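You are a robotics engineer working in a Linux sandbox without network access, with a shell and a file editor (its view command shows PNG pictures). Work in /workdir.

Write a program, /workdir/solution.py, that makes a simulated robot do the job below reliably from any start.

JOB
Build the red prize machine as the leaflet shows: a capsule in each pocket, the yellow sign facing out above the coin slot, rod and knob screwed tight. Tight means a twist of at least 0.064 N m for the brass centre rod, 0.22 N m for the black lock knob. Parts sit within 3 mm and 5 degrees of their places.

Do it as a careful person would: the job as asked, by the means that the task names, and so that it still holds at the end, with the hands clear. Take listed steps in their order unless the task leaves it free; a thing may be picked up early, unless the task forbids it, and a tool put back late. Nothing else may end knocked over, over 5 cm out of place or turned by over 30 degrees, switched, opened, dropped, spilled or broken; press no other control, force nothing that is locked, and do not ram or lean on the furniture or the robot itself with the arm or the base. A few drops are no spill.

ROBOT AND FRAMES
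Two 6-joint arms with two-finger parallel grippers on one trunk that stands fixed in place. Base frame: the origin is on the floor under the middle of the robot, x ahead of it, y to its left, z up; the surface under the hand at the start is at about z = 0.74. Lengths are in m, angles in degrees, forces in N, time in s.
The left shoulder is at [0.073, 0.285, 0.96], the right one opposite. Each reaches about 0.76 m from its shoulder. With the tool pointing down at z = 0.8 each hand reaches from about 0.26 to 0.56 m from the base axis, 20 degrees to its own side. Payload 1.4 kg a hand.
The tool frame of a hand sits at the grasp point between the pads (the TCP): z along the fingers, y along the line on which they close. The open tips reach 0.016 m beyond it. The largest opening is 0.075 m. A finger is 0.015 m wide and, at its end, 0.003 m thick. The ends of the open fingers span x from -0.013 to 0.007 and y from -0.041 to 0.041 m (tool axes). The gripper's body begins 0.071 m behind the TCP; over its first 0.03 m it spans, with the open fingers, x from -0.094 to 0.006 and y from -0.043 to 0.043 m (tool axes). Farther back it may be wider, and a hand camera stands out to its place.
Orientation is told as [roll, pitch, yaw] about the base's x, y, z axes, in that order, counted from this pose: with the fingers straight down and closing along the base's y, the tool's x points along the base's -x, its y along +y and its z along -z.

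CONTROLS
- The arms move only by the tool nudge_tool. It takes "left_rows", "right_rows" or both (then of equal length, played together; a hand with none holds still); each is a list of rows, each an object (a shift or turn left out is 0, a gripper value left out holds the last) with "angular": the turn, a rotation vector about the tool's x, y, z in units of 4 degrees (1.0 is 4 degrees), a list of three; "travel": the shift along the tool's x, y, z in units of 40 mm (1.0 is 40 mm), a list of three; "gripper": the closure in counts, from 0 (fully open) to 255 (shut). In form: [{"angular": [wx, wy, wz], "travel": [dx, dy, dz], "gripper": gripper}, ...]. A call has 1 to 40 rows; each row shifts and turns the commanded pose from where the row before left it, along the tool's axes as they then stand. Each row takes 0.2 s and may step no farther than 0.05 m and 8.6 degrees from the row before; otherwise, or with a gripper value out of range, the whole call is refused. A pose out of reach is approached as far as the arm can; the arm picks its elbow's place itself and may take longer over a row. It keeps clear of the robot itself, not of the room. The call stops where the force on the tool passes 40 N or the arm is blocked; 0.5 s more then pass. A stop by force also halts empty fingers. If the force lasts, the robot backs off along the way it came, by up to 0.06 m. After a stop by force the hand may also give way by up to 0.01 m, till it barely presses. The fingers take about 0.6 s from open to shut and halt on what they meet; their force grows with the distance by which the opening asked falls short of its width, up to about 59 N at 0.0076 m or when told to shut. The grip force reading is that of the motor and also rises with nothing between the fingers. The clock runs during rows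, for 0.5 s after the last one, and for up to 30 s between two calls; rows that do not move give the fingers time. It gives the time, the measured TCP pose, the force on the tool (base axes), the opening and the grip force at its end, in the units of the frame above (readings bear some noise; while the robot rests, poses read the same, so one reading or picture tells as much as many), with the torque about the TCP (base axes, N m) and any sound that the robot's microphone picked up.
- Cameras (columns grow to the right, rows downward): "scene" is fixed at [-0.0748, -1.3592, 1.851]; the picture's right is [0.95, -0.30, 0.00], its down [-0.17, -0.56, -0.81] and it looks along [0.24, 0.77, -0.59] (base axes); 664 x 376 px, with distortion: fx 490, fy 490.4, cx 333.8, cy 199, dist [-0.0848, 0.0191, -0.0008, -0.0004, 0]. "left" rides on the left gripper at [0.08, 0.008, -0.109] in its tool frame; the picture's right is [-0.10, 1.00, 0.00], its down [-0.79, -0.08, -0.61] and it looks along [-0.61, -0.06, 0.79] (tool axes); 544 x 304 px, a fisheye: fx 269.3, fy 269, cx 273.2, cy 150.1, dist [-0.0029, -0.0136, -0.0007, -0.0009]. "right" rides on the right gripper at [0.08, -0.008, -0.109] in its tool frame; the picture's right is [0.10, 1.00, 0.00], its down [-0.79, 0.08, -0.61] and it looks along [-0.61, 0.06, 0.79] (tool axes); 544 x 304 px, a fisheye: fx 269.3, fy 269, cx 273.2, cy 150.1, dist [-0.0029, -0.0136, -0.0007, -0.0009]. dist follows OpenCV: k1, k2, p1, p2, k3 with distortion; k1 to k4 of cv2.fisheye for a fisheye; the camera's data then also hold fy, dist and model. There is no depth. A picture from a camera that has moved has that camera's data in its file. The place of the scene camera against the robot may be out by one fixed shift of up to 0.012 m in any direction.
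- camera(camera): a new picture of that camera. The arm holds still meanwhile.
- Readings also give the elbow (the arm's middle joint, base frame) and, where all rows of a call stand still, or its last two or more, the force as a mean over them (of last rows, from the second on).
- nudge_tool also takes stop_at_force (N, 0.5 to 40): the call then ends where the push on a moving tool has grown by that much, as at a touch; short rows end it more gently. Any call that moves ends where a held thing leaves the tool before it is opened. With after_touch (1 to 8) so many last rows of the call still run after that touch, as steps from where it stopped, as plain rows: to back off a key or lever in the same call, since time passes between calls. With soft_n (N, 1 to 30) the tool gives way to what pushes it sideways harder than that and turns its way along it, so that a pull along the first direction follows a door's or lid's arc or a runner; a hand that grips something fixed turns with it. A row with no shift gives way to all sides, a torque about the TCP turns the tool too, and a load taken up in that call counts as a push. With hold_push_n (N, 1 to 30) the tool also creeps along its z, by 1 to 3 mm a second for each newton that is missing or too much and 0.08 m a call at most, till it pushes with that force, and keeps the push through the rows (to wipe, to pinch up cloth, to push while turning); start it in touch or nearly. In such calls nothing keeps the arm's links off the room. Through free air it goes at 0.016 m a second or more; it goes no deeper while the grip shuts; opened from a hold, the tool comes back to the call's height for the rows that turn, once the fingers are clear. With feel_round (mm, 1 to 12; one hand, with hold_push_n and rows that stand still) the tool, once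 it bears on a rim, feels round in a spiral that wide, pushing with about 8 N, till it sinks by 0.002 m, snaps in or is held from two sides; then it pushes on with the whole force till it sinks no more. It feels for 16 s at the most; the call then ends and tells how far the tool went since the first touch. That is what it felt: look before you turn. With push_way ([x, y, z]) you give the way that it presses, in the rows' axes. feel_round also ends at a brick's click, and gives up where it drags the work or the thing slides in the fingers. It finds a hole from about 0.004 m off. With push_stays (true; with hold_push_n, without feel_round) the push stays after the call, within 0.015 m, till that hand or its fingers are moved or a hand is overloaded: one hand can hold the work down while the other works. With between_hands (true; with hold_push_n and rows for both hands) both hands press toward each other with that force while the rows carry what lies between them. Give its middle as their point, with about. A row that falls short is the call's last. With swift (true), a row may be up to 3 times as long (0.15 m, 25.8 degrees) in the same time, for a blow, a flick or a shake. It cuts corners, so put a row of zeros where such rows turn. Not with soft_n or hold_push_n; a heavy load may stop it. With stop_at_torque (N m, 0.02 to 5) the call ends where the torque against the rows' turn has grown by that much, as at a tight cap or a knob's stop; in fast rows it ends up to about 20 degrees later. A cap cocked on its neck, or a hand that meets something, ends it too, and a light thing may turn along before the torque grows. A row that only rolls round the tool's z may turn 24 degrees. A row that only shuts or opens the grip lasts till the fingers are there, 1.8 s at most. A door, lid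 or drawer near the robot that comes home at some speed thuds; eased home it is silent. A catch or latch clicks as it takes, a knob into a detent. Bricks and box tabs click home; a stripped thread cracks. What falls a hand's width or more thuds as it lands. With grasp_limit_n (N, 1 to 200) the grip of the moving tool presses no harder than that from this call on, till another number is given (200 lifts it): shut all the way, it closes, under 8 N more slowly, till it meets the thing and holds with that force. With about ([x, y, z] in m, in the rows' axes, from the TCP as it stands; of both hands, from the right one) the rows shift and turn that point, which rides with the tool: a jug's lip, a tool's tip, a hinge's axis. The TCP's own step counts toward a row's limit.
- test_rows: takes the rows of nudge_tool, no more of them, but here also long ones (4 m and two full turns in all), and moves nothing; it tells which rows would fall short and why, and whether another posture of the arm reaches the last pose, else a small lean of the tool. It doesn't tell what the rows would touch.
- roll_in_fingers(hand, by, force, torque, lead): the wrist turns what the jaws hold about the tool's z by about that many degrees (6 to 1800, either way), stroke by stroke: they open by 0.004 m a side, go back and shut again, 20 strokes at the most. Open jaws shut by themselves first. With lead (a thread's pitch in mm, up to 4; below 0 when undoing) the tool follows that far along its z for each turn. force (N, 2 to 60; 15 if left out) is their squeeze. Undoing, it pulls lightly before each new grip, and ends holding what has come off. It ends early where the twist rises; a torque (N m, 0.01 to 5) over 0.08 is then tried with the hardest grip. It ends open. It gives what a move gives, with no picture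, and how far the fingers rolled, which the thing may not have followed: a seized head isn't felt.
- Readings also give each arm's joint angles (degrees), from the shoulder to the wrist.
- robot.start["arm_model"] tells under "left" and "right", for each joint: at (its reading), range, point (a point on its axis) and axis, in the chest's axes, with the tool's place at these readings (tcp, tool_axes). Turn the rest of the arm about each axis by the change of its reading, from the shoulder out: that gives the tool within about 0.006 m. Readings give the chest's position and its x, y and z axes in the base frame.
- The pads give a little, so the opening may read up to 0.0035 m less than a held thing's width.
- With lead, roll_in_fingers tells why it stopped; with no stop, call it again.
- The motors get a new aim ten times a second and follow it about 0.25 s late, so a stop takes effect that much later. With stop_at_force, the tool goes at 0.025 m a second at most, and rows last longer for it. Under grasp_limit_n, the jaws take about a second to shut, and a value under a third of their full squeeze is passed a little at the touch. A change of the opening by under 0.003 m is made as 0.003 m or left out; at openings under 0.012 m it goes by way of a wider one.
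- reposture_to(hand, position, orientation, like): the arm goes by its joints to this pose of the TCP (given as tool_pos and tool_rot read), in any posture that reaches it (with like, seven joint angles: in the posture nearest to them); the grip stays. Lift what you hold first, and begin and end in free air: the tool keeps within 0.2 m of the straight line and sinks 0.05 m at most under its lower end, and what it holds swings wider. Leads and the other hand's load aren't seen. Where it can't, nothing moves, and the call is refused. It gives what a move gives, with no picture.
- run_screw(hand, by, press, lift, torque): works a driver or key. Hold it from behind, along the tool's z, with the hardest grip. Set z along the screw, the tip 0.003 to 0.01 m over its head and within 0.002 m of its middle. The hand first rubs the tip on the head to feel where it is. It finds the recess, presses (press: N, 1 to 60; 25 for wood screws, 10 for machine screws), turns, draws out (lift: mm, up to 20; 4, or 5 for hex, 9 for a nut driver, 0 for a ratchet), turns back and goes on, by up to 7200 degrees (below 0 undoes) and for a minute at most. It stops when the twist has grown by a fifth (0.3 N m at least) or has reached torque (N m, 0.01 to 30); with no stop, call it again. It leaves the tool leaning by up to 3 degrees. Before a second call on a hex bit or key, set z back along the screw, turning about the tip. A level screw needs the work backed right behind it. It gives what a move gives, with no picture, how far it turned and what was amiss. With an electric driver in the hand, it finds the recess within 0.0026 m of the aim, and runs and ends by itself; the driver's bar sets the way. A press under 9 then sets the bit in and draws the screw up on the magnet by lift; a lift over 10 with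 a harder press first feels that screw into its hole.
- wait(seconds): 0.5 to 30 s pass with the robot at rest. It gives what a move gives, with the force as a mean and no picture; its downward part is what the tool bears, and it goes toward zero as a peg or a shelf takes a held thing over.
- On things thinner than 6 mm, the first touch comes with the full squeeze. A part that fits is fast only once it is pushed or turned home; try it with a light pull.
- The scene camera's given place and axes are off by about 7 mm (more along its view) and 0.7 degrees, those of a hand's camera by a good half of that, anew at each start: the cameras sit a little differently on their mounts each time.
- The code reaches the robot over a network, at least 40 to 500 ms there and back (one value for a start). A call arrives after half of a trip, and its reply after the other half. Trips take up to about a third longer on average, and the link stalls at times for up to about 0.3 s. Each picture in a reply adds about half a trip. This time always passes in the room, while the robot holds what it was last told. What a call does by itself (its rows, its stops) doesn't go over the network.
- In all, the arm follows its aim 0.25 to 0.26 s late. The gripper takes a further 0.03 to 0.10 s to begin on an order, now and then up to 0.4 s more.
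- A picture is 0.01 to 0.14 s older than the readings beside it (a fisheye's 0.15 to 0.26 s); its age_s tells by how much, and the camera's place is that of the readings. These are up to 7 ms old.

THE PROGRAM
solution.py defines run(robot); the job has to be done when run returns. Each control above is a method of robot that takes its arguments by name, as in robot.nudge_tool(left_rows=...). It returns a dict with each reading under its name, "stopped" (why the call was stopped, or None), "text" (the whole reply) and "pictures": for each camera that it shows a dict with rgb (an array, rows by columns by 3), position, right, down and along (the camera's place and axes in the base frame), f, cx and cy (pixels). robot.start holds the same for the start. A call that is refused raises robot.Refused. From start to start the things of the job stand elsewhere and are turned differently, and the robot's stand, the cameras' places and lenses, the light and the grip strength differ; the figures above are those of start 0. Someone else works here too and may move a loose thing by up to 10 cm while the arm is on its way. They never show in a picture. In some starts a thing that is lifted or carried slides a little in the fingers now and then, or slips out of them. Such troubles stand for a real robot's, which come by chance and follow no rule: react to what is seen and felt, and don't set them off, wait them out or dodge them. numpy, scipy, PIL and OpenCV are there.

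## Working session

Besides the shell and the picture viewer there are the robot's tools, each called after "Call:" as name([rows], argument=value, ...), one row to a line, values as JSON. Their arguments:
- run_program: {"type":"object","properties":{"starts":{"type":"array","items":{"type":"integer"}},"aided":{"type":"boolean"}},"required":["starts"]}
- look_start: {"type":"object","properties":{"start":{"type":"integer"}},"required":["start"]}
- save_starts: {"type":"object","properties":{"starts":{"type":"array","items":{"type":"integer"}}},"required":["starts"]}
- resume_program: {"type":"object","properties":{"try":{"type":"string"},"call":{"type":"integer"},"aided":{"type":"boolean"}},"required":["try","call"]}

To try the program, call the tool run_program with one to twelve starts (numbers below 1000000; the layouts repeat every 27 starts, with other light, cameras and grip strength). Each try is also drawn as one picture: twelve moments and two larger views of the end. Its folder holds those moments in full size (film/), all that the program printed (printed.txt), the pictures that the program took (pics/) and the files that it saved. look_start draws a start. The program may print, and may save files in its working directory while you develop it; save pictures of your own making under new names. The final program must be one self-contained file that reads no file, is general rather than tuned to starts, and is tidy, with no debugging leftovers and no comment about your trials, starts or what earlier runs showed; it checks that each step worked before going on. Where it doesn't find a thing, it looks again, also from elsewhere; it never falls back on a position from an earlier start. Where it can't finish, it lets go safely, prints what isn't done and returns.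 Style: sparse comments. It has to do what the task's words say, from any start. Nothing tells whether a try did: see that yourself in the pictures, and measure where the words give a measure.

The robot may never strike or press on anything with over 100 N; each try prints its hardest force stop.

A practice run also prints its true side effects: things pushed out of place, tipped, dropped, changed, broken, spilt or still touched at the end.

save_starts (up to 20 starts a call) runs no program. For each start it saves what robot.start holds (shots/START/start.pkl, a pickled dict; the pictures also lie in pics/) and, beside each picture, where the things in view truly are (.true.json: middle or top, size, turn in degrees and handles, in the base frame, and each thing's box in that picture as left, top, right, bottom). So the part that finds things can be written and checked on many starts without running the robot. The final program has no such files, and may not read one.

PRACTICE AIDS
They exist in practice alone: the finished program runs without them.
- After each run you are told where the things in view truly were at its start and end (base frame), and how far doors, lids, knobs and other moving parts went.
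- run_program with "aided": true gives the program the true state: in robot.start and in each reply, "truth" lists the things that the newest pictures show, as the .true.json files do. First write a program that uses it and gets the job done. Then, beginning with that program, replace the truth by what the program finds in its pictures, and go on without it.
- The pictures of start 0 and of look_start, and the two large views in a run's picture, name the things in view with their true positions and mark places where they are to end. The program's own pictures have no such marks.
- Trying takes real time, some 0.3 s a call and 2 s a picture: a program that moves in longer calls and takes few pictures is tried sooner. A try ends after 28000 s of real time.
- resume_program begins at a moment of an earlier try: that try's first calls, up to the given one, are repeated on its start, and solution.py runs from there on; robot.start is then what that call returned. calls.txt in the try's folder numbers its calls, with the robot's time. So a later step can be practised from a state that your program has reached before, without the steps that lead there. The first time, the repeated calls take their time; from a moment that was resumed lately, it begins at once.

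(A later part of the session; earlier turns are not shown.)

View /workdir/runs/031_start73/film.png

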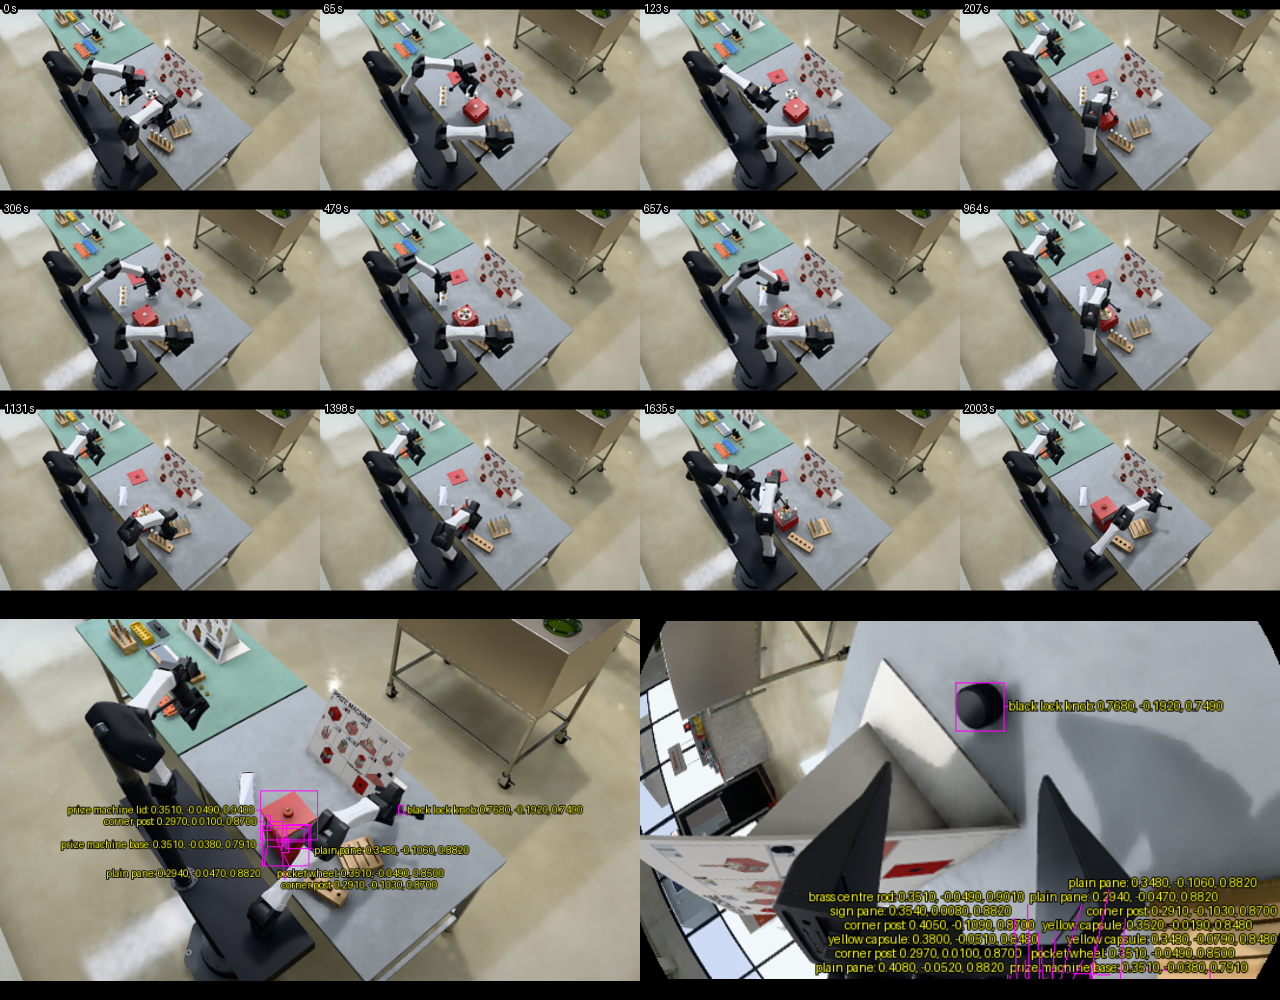

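```bash
cd /workdir && python3 - <<'E'
import cv2,numpy as np
ims=[]
for n in (19,23,24,25):
    im=cv2.imread(f'/workdir/shots/{n}/pics/000_scene.png')[60:300,200:520]; im=cv2.resize(im,None,fx=2,fy=2,interpolation=cv2.INTER_CUBIC); cv2.putText(im,str(n),(5,20),0,.7,(0,0,255),2); ims.append(im)
cv2.imwrite('/tmp/a.png',np.vstack([np.hstack(ims[:2]),np.hstack(ims[2:])]))
E
```

```text
(no output)
```

View /tmp/a.png

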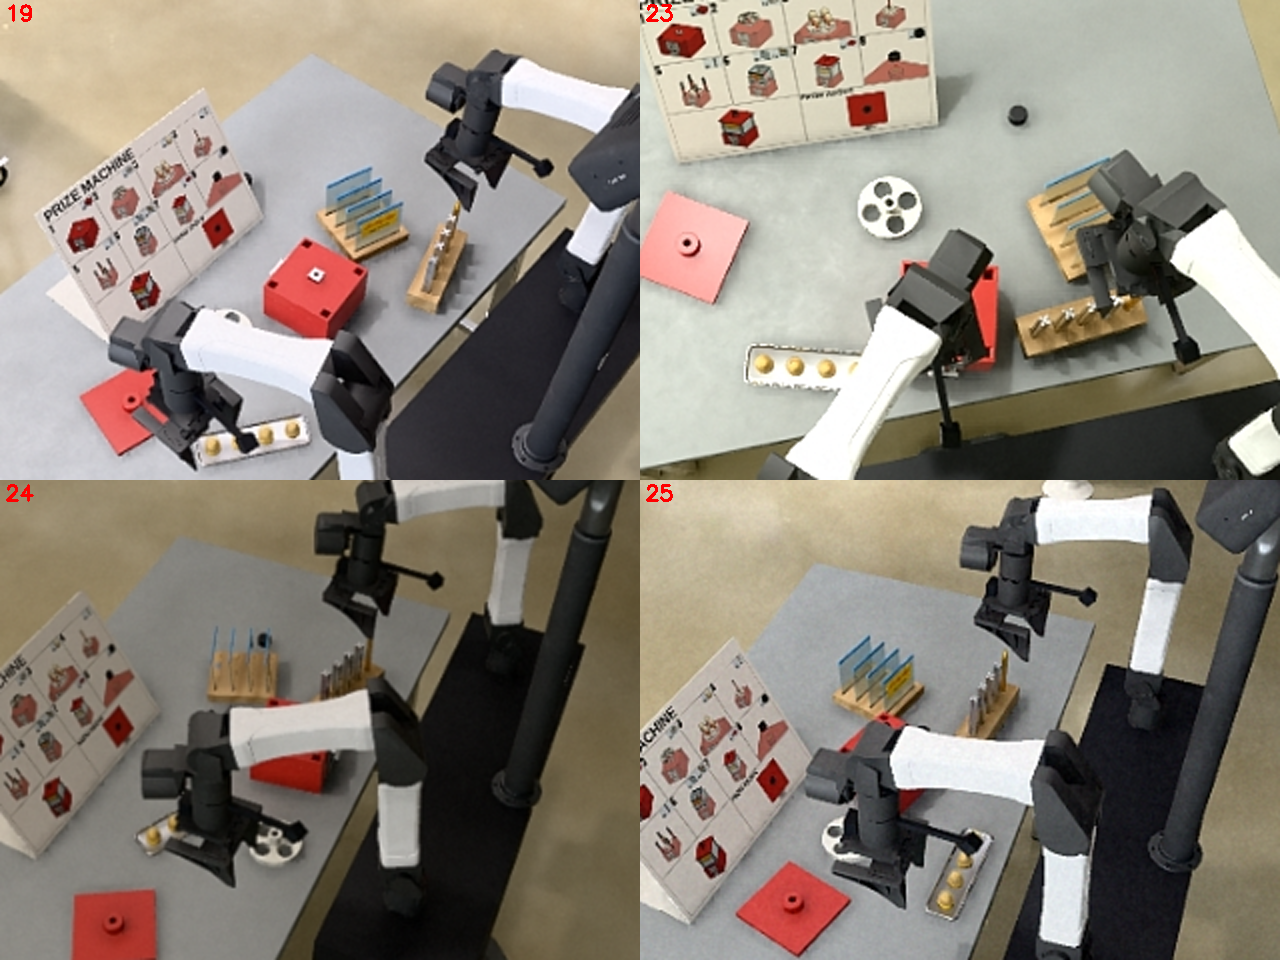

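```bash
cd /workdir && wc -l src/* && cat src/a_head.py src/b_kin.py src/f_rig.py
```

```text
   106 src/a_head.py
   140 src/b_kin.py
   398 src/c_vis.py
   112 src/c_wfind.py
    79 src/d_parts.py
    50 src/d_robot.py
   156 src/e_room.py
   274 src/f_rig.py
   132 src/g_find.py
   440 src/h_work.py
   218 src/i_move.py
   138 src/j_job.py
  2243 total
"""Builds the prize machine: wheel, capsules, rod, posts, panes, lid, knob.

Each arm is calibrated from pictures of the base. Parts are found and followed by fitting
their edges in the hand cameras' pictures, on the table, in the fingers and on the machine.
"""
import itertools
import math
import os
from collections import namedtuple
from contextlib import suppress

os.environ.setdefault("OPENBLAS_NUM_THREADS", "1")

import cv2
import numpy as np
from scipy.sparse import coo_matrix
from scipy.sparse.csgraph import dijkstra
from scipy.spatial.transform import Rotation

DEG = math.pi / 180
TABLE = 0.74
UP = np.array([0.0, 0.0, 1.0])
HANDS = ("left", "right")


class Trouble(Exception):
    """A step did not work."""


# ---------------------------------------------------------------- poses

def frame(rot=None, pos=(0, 0, 0)):
    T = np.eye(4)
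    if rot is not None:
        T[:3, :3] = rot
    T[:3, 3] = pos
    return T


def inverse(T):
    return frame(T[:3, :3].T, -T[:3, :3].T @ T[:3, 3])


def apply(T, points):
    return np.asarray(points) @ T[:3, :3].T + T[:3, 3]


def rotation(vector):
    return cv2.Rodrigues(np.array(vector, float))[0]


def rotvec(rot):
    return Rotation.from_matrix(rot).as_rotvec()


def shift(x=0.0, y=0.0, z=0.0):
    return frame(pos=(x, y, z))


def yawed(angle, pos=(0, 0, 0)):
    return frame(rotation(UP * angle), pos)


def pitched(angle):
    return frame(rotation([0, angle, 0]))


def nudged(T, twist, centre=None):
    """T shifted by twist[:3] and turned by twist[3:] about centre, in base axes."""
    centre = T[:3, 3] if centre is None else centre
    rot = rotation(twist[3:])
    return frame(rot, centre + twist[:3] - rot @ centre) @ T


def twist_between(A, B, centre=None):
    centre = A[:3, 3] if centre is None else centre
    D = B @ inverse(A)
    return np.r_[apply(D, centre) - centre, rotvec(D[:3, :3])]


def heading(T):
    return math.atan2(T[1, 0] - T[0, 1], T[0, 0] + T[1, 1])


def lean(T):
    return math.acos(min(1.0, max(-1.0, T[2, 2])))


def wrap(angle, period=2 * math.pi):
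    return (angle + period / 2) % period - period / 2


def unit(v):
    return v / (np.linalg.norm(v, axis=-1, keepdims=True) + 1e-12)


def skew(v):
    return np.array([[0, -v[2], v[1]], [v[2], 0, -v[0]], [-v[1], v[0], 0]])


def spread(*sigmas):
    """One-sigma twists (columns) from shifts in mm and turns in degrees."""
    return np.diag(np.array(sigmas, float) * np.repeat([0.001, DEG], 3))


DOWN = frame(np.diag([-1.0, 1.0, -1.0]))


# ---------------------------------------------------------------- kinematics

UPPER_ARM, FOREARM, FOREARM_RISE, WRIST = 0.264, 0.245, 0.06, 0.074
STRAIGHT = math.atan2(FOREARM_RISE, FOREARM)
SHOULDER = np.array([0.02, 0.96])
TCP_FROM_WRIST = np.array([0.044, 0.0, 0.1663])
JOINT_RANGE = np.radians([[-148, 173], [-88, 118], [2, 175], [-88, 88], [2, 178], [-118, 118]])
STIFFNESS = np.array([80.0, 80.0, 80.0, 10.0, 10.0, 10.0])
STICKING = np.radians([0.2, 0.5, -0.6, 0.35, 0.3, 0.3])
CAL_MEAN = np.r_[np.zeros(6), np.radians([0.4, 0.5, 0.2]), np.zeros(11)]
CAL_SIGMA = np.r_[np.radians([1.0, 0.8, 1.2, 3, 3, 4, 0.5, 0.4, 0.3]), [0.003] * 3, [0.3 * DEG] * 3,
                  0.01, 0.007, 0.004, [0.4 * DEG] * 2]


def about(axis, angles):
    i, j = (axis + 1) % 3, (axis + 2) % 3
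    rot = np.zeros(np.shape(angles) + (3, 3))
    rot[..., axis, axis] = 1
    rot[..., i, i] = rot[..., j, j] = np.cos(angles)
    rot[..., j, i] = np.sin(angles)
    rot[..., i, j] = -np.sin(angles)
    return rot


class Arm:
    """One arm. Joint angles are counted as on the right arm; cal holds how the readings err:
    six joint offsets, three sags, the camera's shift and turn, the arm's shift and lean."""

    def __init__(self, name):
        self.name = name
        self.side = 1 if name == "left" else -1
        self.foot = np.array([0.06, 0.3 * self.side, 0.0])
        self.range = JOINT_RANGE.copy()
        if self.side > 0:
            self.range[0] = -self.range[0, ::-1]
        self.cal = CAL_MEAN.copy()
        self.mounts = []
        self.joints = self.aim = self.command = self.mount = self.window = None
        self.held = self.grasp = self.source = None
        self.opening = 0.075
        self.lag = np.zeros(6)
        self.adrift = False

    def chain(self, q):
        """The tool's pose, and the places of shoulder, elbow, both wrist joints and the motor beside them."""
        swing = about(2, q[..., 0])
        out, pitch = swing[..., 0], q[..., 1] + q[..., 2]
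        shoulder = self.foot + out * SHOULDER[0] + UP * SHOULDER[1]
        elbow = shoulder + (swing @ about(1, q[..., 1]))[..., 2] * UPPER_ARM
        bend = elbow + swing @ about(1, pitch - math.pi / 2) @ [FOREARM, 0, FOREARM_RISE]
        rot = swing @ about(1, pitch + q[..., 3] - math.pi)
        wrist = bend - rot[..., 2] * WRIST
        T = np.zeros(q.shape[:-1] + (4, 4))
        T[..., :3, :3] = rot @ about(0, math.pi / 2 - q[..., 4]) @ about(2, -q[..., 5]) @ DOWN[:3, :3]
        T[..., :3, 3] = wrist + T[..., :3, :3] @ TCP_FROM_WRIST
        T[..., 3, 3] = 1
        return T, np.stack([shoulder, elbow, bend, wrist, wrist + rot[..., 0] * 0.07], -2)

    def forward(self, q):
        return self.chain(q)[0]

    def backward(self, T):
        """Joint angles for poses; NaN where the arm is too short."""
        wrist = T[..., :3, 3] - T[..., :3, :3] @ TCP_FROM_WRIST - self.foot
        swing = np.arctan2(wrist[..., 1], wrist[..., 0])
        rot = about(2, -swing) @ T[..., :3, :3] @ DOWN[:3, :3]
        sway = np.arcsin(np.clip(rot[..., 1, 2], -1, 1))
        pitch = np.arctan2(rot[..., 0, 2], rot[..., 2, 2])
        roll = np.arctan2(-rot[..., 1, 0], rot[..., 1, 1])
        r = np.hypot(wrist[..., 0], wrist[..., 1]) + WRIST * np.sin(pitch) - SHOULDER[0]
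        z = wrist[..., 2] + WRIST * np.cos(pitch) - SHOULDER[1]
        fore, span = math.hypot(FOREARM, FOREARM_RISE), np.hypot(r, z)
        stretch = (span ** 2 - UPPER_ARM ** 2 - fore ** 2) / (2 * UPPER_ARM * fore)
        fold = np.where(stretch < 1.02, np.arccos(np.clip(stretch, -1, 1)), np.nan)
        lift = np.arctan2(r, z) - np.arctan2(fore * np.sin(fold), UPPER_ARM + fore * np.cos(fold))
        elbow = fold + STRAIGHT
        bend = wrap(pitch + math.pi - lift - elbow)
        return np.stack([swing, lift, elbow, bend, math.pi / 2 + sway, roll], -1)

    def error(self, q, cal=None):
        cal = self.cal if cal is None else cal
        pitch = q[..., 1] + q[..., 2] + q[..., 3] - math.pi
        error = np.zeros(q.shape) + cal[:6]
        error[..., 1] += cal[6] * np.sin(q[..., 1])
        error[..., 3] -= cal[7] * np.sin(pitch)
        error[..., 4] += cal[8] * np.cos(q[..., 4])
        return error

    def stand(self, cal=None):
        cal = self.cal if cal is None else cal
        return nudged(np.eye(4), np.r_[cal[15:], 0], self.foot + UP * SHOULDER[1])

    def tool(self, q=None, cal=None):
        """Where the tool truly is at these readings."""
        q = self.joints if q is None else q
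        return self.stand(cal) @ self.forward(q + self.error(q, cal))

    def solve(self, T):
        """The readings at which the tool truly is at T."""
        q = self.backward(inverse(self.stand()) @ T)
        return q - self.error(q - self.cal[:6])

    def margin(self, q):
        """Degrees to the nearest joint stop, 1.5 mm of spare reach counting as one; negative out of reach."""
        spare = 129 * (1 - np.cos(np.maximum(q[..., 2] - STRAIGHT, 0))) - 1.5
        stops = np.minimum(q - self.range[:, 0], self.range[:, 1] - q).min(-1) / DEG
        return np.nan_to_num(np.minimum(stops, spare / 1.5), nan=-90.0)

    def lens(self, cal=None):
        """The camera's pose in the tool frame."""
        cal = self.cal if cal is None else cal
        return self.mount @ frame(rotation(cal[12:15]), cal[9:12])

    def note_mount(self, mount):
        self.mounts.append(twist_between(self.mount, mount) if self.mounts else np.zeros(6))
        step = self.mounts[-1] / len(self.mounts)
        self.mount = mount if self.mount is None else nudged(self.mount, step)

    def jacobian(self, q, centre):
        """The tool's twist about centre for a radian of each joint (columns)."""
        T = self.tool(q + 1e-5 * np.eye(7, 6))
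        rates = (T[:6] @ inverse(T[6]) - np.eye(4)) / 1e-5
        return np.vstack([(rates @ np.r_[centre, 1])[:, :3].T, rates[:, 2, 1], rates[:, 0, 2], rates[:, 1, 0]])

    def play(self, q, centre):
        """One-sigma twists about centre by which the hand may lie off its calibrated pose."""
        turns = self.jacobian(q, centre) * np.radians([0.1, 0.08, 0.1, 0.25, 0.25, 0.3])
        return np.hstack([turns, spread(0.4, 0.4, 0.4, 0.05, 0.05, 0.05)])

    def strain(self, q, centre, force, torque=(0, 0, 0)):
        """How far beyond q the joints must aim for the tool to exert this at centre."""
        return self.jacobian(q, centre).T @ np.r_[force, torque] / STIFFNESS

    def burden(self, q):
        """How far beyond q the joints must aim to bear the held part."""
        if not self.held:
            return np.zeros(6)
        return self.strain(q, apply(self.tool(q) @ self.grasp, self.held.shape.middle), UP * self.held.shape.weight)


# ---------------------------------------------------------------- the robot

class Rig:
    """Moves the arms, takes pictures, and learns the arms' errors from every sight of the base."""

    def __init__(self, robot):
        self.robot = robot
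        self.left, self.right = self.arms = [Arm(name) for name in HANDS]
        self.room = Room(self.arms)
        self.base = Body(BASE)
        self.belief = np.r_[np.zeros(3), CAL_MEAN, CAL_MEAN]
        self.doubt = np.diag(np.r_[1, 1, 1, CAL_SIGMA, CAL_SIGMA] ** 2)
        self.calibrated = False
        self.read(robot.start)
        for arm in self.arms:
            arm.aim = arm.command = arm.joints
            arm.window = View(robot.start["pictures"][arm.name])
            arm.window.blot([apply(arm.forward(arm.joints), piece) for opening in (0.02, 0.045, 0.075)
                             for piece in finger_pieces(opening)], [], 5)
            arm.note_mount(inverse(arm.forward(arm.joints)) @ arm.window.pose)

    def read(self, reply):
        for arm in self.arms:
            rot = Rotation.from_euler("xyz", reply[arm.name + "_tool_rot"], degrees=True).as_matrix()
            arm.joints = arm.backward(frame(rot, reply[arm.name + "_tool_pos"]) @ DOWN)
            arm.opening = reply[arm.name + "_gripper_width"]
            if arm.held:
                arm.held.pose = arm.tool() @ arm.grasp

    def play(self, arm, path, opening=None, **options):
        """Aims at each row of joint readings in turn. False if something stopped the arm."""
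        if np.isnan(path).any():
            raise Trouble(f"the {arm.name} arm does not reach")
        commands = np.array([arm.command] + [q + arm.burden(q) for q in path])
        poses, rows = arm.forward(commands), []
        for a, b in zip(poses, poses[1:]):
            step = inverse(a) @ b
            travel, turn = step[:3, 3] / 0.04, rotvec(step[:3, :3]) / (4 * DEG)
            parts = 1 + int(max(np.linalg.norm(travel) / 1.2, np.linalg.norm(turn) / 2.1))
            rows += [{"travel": (rotation(-turn * 4 * DEG * i / parts) @ travel / parts).tolist(),
                      "angular": (turn / parts).tolist()} for i in range(parts)]
        if opening is not None:
            rows[0]["gripper"] = int(np.clip(round(255 * (1 - opening / 0.075)), 0, 255))
        for first in range(0, len(rows), 40):
            reply = self.robot.nudge_tool(**{arm.name + "_rows": rows[first:first + 40]}, **options)
            self.read(reply)
            if reply["stopped"] or "out of reach" in reply["text"] or "leant on" in reply["text"]:
                arm.aim = arm.command = arm.joints
                arm.adrift = True
                return False
        arm.aim, arm.command = np.array(path[-1]), commands[-1]
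        return True

    def follow(self, arm, corners, pace=0.04, rest=1, **options):
        """Goes through joint readings on straight legs, easing in and out."""
        path = []
        for a, b in zip(corners, corners[1:]):
            for count in itertools.count(1):
                t = np.linspace(0, 1, count + 1)[:, None]
                leg = a + (b - a) * (0.5 * t + 0.5 * t * t * (3 - 2 * t))
                T = arm.forward(leg)
                turn = np.einsum("nij,nij->n", T[1:, :3, :3], T[:-1, :3, :3]).min()
                if np.linalg.norm(np.diff(T[:, :3, 3], axis=0), axis=1).max() < pace and turn > 1 + 2 * math.cos(pace * 3.4):
                    break
            path += list(leg[1:])
        return self.play(arm, path + [path[-1]] * rest, **options)

    def travel(self, arm, goal, opening=None, room=0.02):
        """Takes a free way to the joint readings goal. False if there is none."""
        corners = self.room.route(arm, goal, room + 0.007 * bool(arm.held))
        if corners is None:
            return False
        corners = np.vstack([arm.aim, corners[1:] + arm.lag])
        if self.follow(arm, corners, 0.03 if arm.held else 0.04, opening=opening):
            return True
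        legs = self.room.effort(corners[:-1], arm.joints) + self.room.effort(corners[1:], arm.joints)
        leg = np.argmin(legs - self.room.effort(corners[:-1], corners[1:]))
        self.follow(arm, np.vstack([arm.aim, corners[leg::-1]]), 0.02)
        return False

    def slide(self, arm, start, end, step=0.01, shake=0.0, **options):
        """Moves the tool straight from one pose to another; shaking frees the joints from sticking."""
        twist = twist_between(start, end)
        count = 1 + int(max(np.linalg.norm(twist[:3]), 0.15 * np.linalg.norm(twist[3:])) / step)
        path = arm.solve(np.array([nudged(start, twist * (i + 1) / count) for i in range(count)]))
        if arm.margin(path).min() < 0:
            raise Trouble(f"the {arm.name} arm does not reach")
        wobble = shake * (-1.0) ** (np.arange(count) // 2)
        return self.play(arm, np.vstack([path + np.outer(wobble, STICKING), path[-1]]) + arm.lag, **options)

    def settle(self, arm, pose, point=None, within=0.0007):
        """Brings the tool to pose with fading wobbles, which leave each joint in the middle of its play.
        After a stop, where the arm comes to rest also tells where its command now lies."""
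        goal = arm.solve(pose)
        if arm.margin(goal) < 0:
            raise Trouble(f"the {arm.name} arm does not reach")
        wobble = np.linspace(1.8, 0, 18) * (-1) ** np.arange(18)
        for _ in range(4):
            through = self.play(arm, goal + arm.lag + np.outer(np.r_[0, wobble], STICKING))
            miss = np.linalg.norm(twist_between(arm.tool(), pose, point) * [1, 1, 0.5, 0.05, 0.05, 0.06])
            if arm.adrift and through:
                arm.aim, arm.command, arm.adrift = arm.aim + arm.joints - goal, arm.command + arm.joints - goal, False
            elif through and miss > within:
                arm.lag = np.clip(arm.lag + 0.7 * (goal - arm.joints), -3 * DEG, 3 * DEG)
            if miss < within:
                return

    def fingers(self, arm, opening, force=None):
        self.play(arm, [arm.aim] * 2, opening, **({} if force is None else {"grasp_limit_n": force}))

    def view(self, arm):
        view = View(self.robot.camera(camera=arm.name)["pictures"][arm.name])
        if len(arm.mounts) < 12:
            arm.note_mount(inverse(arm.forward(arm.joints)) @ view.pose)
        view.arm, view.joints = arm, arm.backward(view.pose @ inverse(arm.mount))
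        view.pose = arm.tool(view.joints) @ arm.lens()
        other = self.room.other(arm)
        view.blot([apply(arm.tool(view.joints), p) for p in finger_pieces(arm.opening)], [], 3 if self.calibrated else 9)
        balls = np.vstack([carried(other.tool(), HAND_BALLS), link_balls(other, other.joints)])
        view.blot([apply(other.tool(), p) for p in finger_pieces(other.opening)], balls, 2 if self.calibrated else 20)
        return view

    def sighting(self, trace):
        """The base's pose before a camera, with the weight that it deserves."""
        view = trace.view
        motion = trace.motion(self.base.middle)
        cov = np.linalg.inv((motion.T * trace.sure) @ motion / Fit.NOISE ** 2 + np.diag([100.0] * 3 + [1.0] * 3))
        play = view.arm.play(view.joints, self.base.middle)
        return view.arm, view.joints, inverse(view.pose) @ self.base.pose, np.linalg.cholesky(np.linalg.inv(cov + play @ play.T)).T

    def learn(self, sightings, keep=True):
        """Updates the base's place and both arms' errors."""
        def misfit(x, arm, joints, seen, weight):
            base, cal = yawed(x[2], (x[0], x[1], TABLE)), x[spans[arm]]
            return weight @ twist_between(base, arm.tool(joints, cal) @ arm.lens(cal) @ seen, apply(base, BASE.middle))

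        spans = {self.left: np.arange(3, 23), self.right: np.arange(23, 43)}
        self.belief[:3] = *self.base.pos[:2], heading(self.base.pose)
        x = np.r_[self.belief[:3], self.left.cal, self.right.cal]
        for _ in range(2 if self.calibrated else 4):
            information = np.linalg.inv(self.doubt)
            slope = information @ (x - self.belief)
            for sighting in sightings:
                error = misfit(x, *sighting)
                rates = np.zeros((6, len(x)))
                for i in np.r_[0:3, spans[sighting[0]]]:
                    rates[:, i] = (misfit(x + 1e-6 * (np.arange(len(x)) == i), *sighting) - error) / 1e-6
                trust = 1 / (1 + error @ error / (12 if self.calibrated else 100))
                information += trust * rates.T @ rates
                slope += trust * rates.T @ error
            x = x - np.linalg.solve(information, slope)
        for arm, span in spans.items():
            arm.cal = x[span]
        self.base.pose = yawed(x[2], (x[0], x[1], TABLE))
        if keep:
            self.belief, self.doubt = x, np.linalg.inv(information)

    def loosen_base(self, by=0.003):
        self.doubt[:3, :3] += np.diag([by, by, by / 0.1]) ** 2

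    def park(self, arm):
        for room, y in itertools.product((0.02, 0.01), (0.45, 0.36)):
            goal = arm.backward(shift(0.27, y * arm.side, 1.03) @ pitched(-15 * DEG) @ DOWN)
            if self.room.effort(arm.joints, goal) < 0.03 or self.travel(arm, goal, room=room):
                return

    def look(self, arm, points, distance, elevation, liking=None, but=(), share=0.9, also=(), count=2500):
        """Takes a picture from where the camera sees points, and all it can of the sets in also. None if it cannot."""
        sets = [points, *also]
        target = np.mean([some.mean(0) for some in sets], axis=0)
        q, cameras = self.room.outlooks(arm, target, distance, elevation, 30 if also else 0, count)
        merit = -self.room.effort(q, arm.joints) + (liking(q, cameras) if liking else 0)
        for some in sets if also else ():
            local = (some[::1 + len(some) // 40] - cameras[:, None, :3, 3]) @ cameras[:, :3, :3]
            merit += 2.5 * arm.window.shows(arm.window.pixels(local)).mean(1)
        tries = 0
        for some in np.array_split(np.argsort(-merit), 1 + len(q) // 20):
            for i in some[self.room.clearance(arm, q[some]) > 0.018] if len(some) else ():
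                if tries < 5 and self.room.exposed(arm, cameras[i, :3, 3], points, but) >= share:
                    tries += 1
                    if self.travel(arm, q[i]):
                        return self.view(arm)
        return None

    def deck(self):
        return apply(self.base.pose, rectangle(0.072, 0.072, DECK + 0.001, 0.03)[:, :3])

    def frame_base(self, view, rough):
        """Moves the view till the base's edges match. Returns their trace, or None."""
        if rough:
            spots = table_grid(0.008).reshape(-1, 3)
            near = red_boxes(view, 0.07, DECK, spots[np.linalg.norm(spots - self.base.pos, axis=1) < 0.09])
            if near:
                turn = wrap(heading(near[0]) - heading(self.base.pose), math.pi / 2)
                view.pose = self.base.pose @ inverse(yawed(heading(self.base.pose) + turn, near[0][:3, 3])) @ view.pose
            orbit = np.vstack([skew(self.base.middle - view.eye), np.eye(3)]) * 2 * DEG
            Fit([view], [self.base], {view: np.hstack([spread(6, 6, 6, 0.3, 0.3, 0.3), orbit])}, self.room.bodies)
        fit = Fit([view], [self.base], {view: spread(4, 4, 4, 1, 1, 1)}, self.room.bodies)
        share, count = fit.support(self.base)
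        return fit.traces[0] if share > 0.7 and count > 80 else None

    def find_base(self):
        spots = table_grid(0.01).reshape(-1, 3)
        for (x, y), arm in itertools.product(((0.45, 0), (0.62, 0), (0.33, 0), (0.5, -0.2), (0.5, 0.2)), self.arms[::-1]):
            self.park(self.room.other(arm))
            view = self.look(arm, np.array([[x, y, TABLE + DECK]]), (0.32, 0.45), (45, 85))
            for pose in red_boxes(view, 0.07, DECK, spots)[:3] if view else ():
                self.base.pose, view.pose = pose, arm.tool(view.joints) @ arm.lens()
                trace = self.frame_base(view, True)
                if trace:
                    self.room.bodies.append(self.base)
                    return self.learn([self.sighting(trace)], keep=False)
        raise Trouble("the base is not to be seen")

    def calibrate(self, count):
        """Looks at the base from many postures of each arm. Returns the views."""
        sightings, views = [], []
        for arm in self.arms[::-1]:
            self.park(self.room.other(arm))
            used = []

            def unlike(q, cameras):
                if len(used) < 2 and not self.calibrated or not used:
                    return -3 * np.linalg.norm(cameras[:, :3, 3] - self.base.middle, axis=1)
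                return np.linalg.norm((q[:, None] - used) * [1, 1, 1, 1, 1.3, 0.5], axis=-1).min(1)

            for _ in range(2 * count):
                view = self.look(arm, self.deck(), (0.2, 0.42), (35, 85), unlike, share=0.5)
                trace = view and self.frame_base(view, len(used) < 4 and not self.calibrated)
                if trace:
                    used.append(view.joints)
                    views.append(view)
                    sightings.append(self.sighting(trace))
                    self.learn(sightings, keep=False)
                if len(used) == count:
                    break
            if len(used) < count / 2:
                raise Trouble(f"the {arm.name} hand got no good look at the base")
        self.learn(sightings)
        self.calibrated = True
        for view in views:
            view.pose = view.arm.tool(view.joints) @ view.arm.lens()
        return views

    def glance(self, x, y):
        """A picture, from high up, of the table round this place."""
        for arm in sorted((arm for arm in self.arms if not arm.held), key=lambda arm: -y * arm.side):
            self.park(self.room.other(arm))
            view = self.look(arm, np.array([[x, y, TABLE]]), (0.3, 0.46), (48, 88), share=0,
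                             liking=lambda q, cameras: np.abs(cameras[:, 1, 0]) + self.room.rng.uniform(0, 0.4, len(q)))
            if view:
                return [view]
        return []

    def track(self, views):
        """Follows the base in these pictures. False if they show that it is not where it was."""
        free = {view: view.arm.play(view.joints, view.eye) for view in views}
        before = self.base.pose
        fit = Fit(views, [self.base], {**free, self.base: spread(2, 2, 0, 0, 0, 1)}, self.room.bodies)
        good = [t for t in fit.traces if fit.support(self.base, t.view)[0] > 0.6 and t.sure.sum() > 50]
        if good:
            sightings = [self.sighting(trace) for trace in good]
            if np.abs(twist_between(before, self.base.pose) * [1, 1, 0, 0, 0, 0.1]).max() > 0.0015:
                self.loosen_base()
            else:
                self.base.pose = before
            self.learn(sightings)
        else:
            fit.undo()
        for view in views:
            view.pose = view.arm.tool(view.joints) @ view.arm.lens()
        return bool(good) or sum(trace.count for trace in fit.traces) < 120 or fit.support(self.base)[0] > 0.5
```

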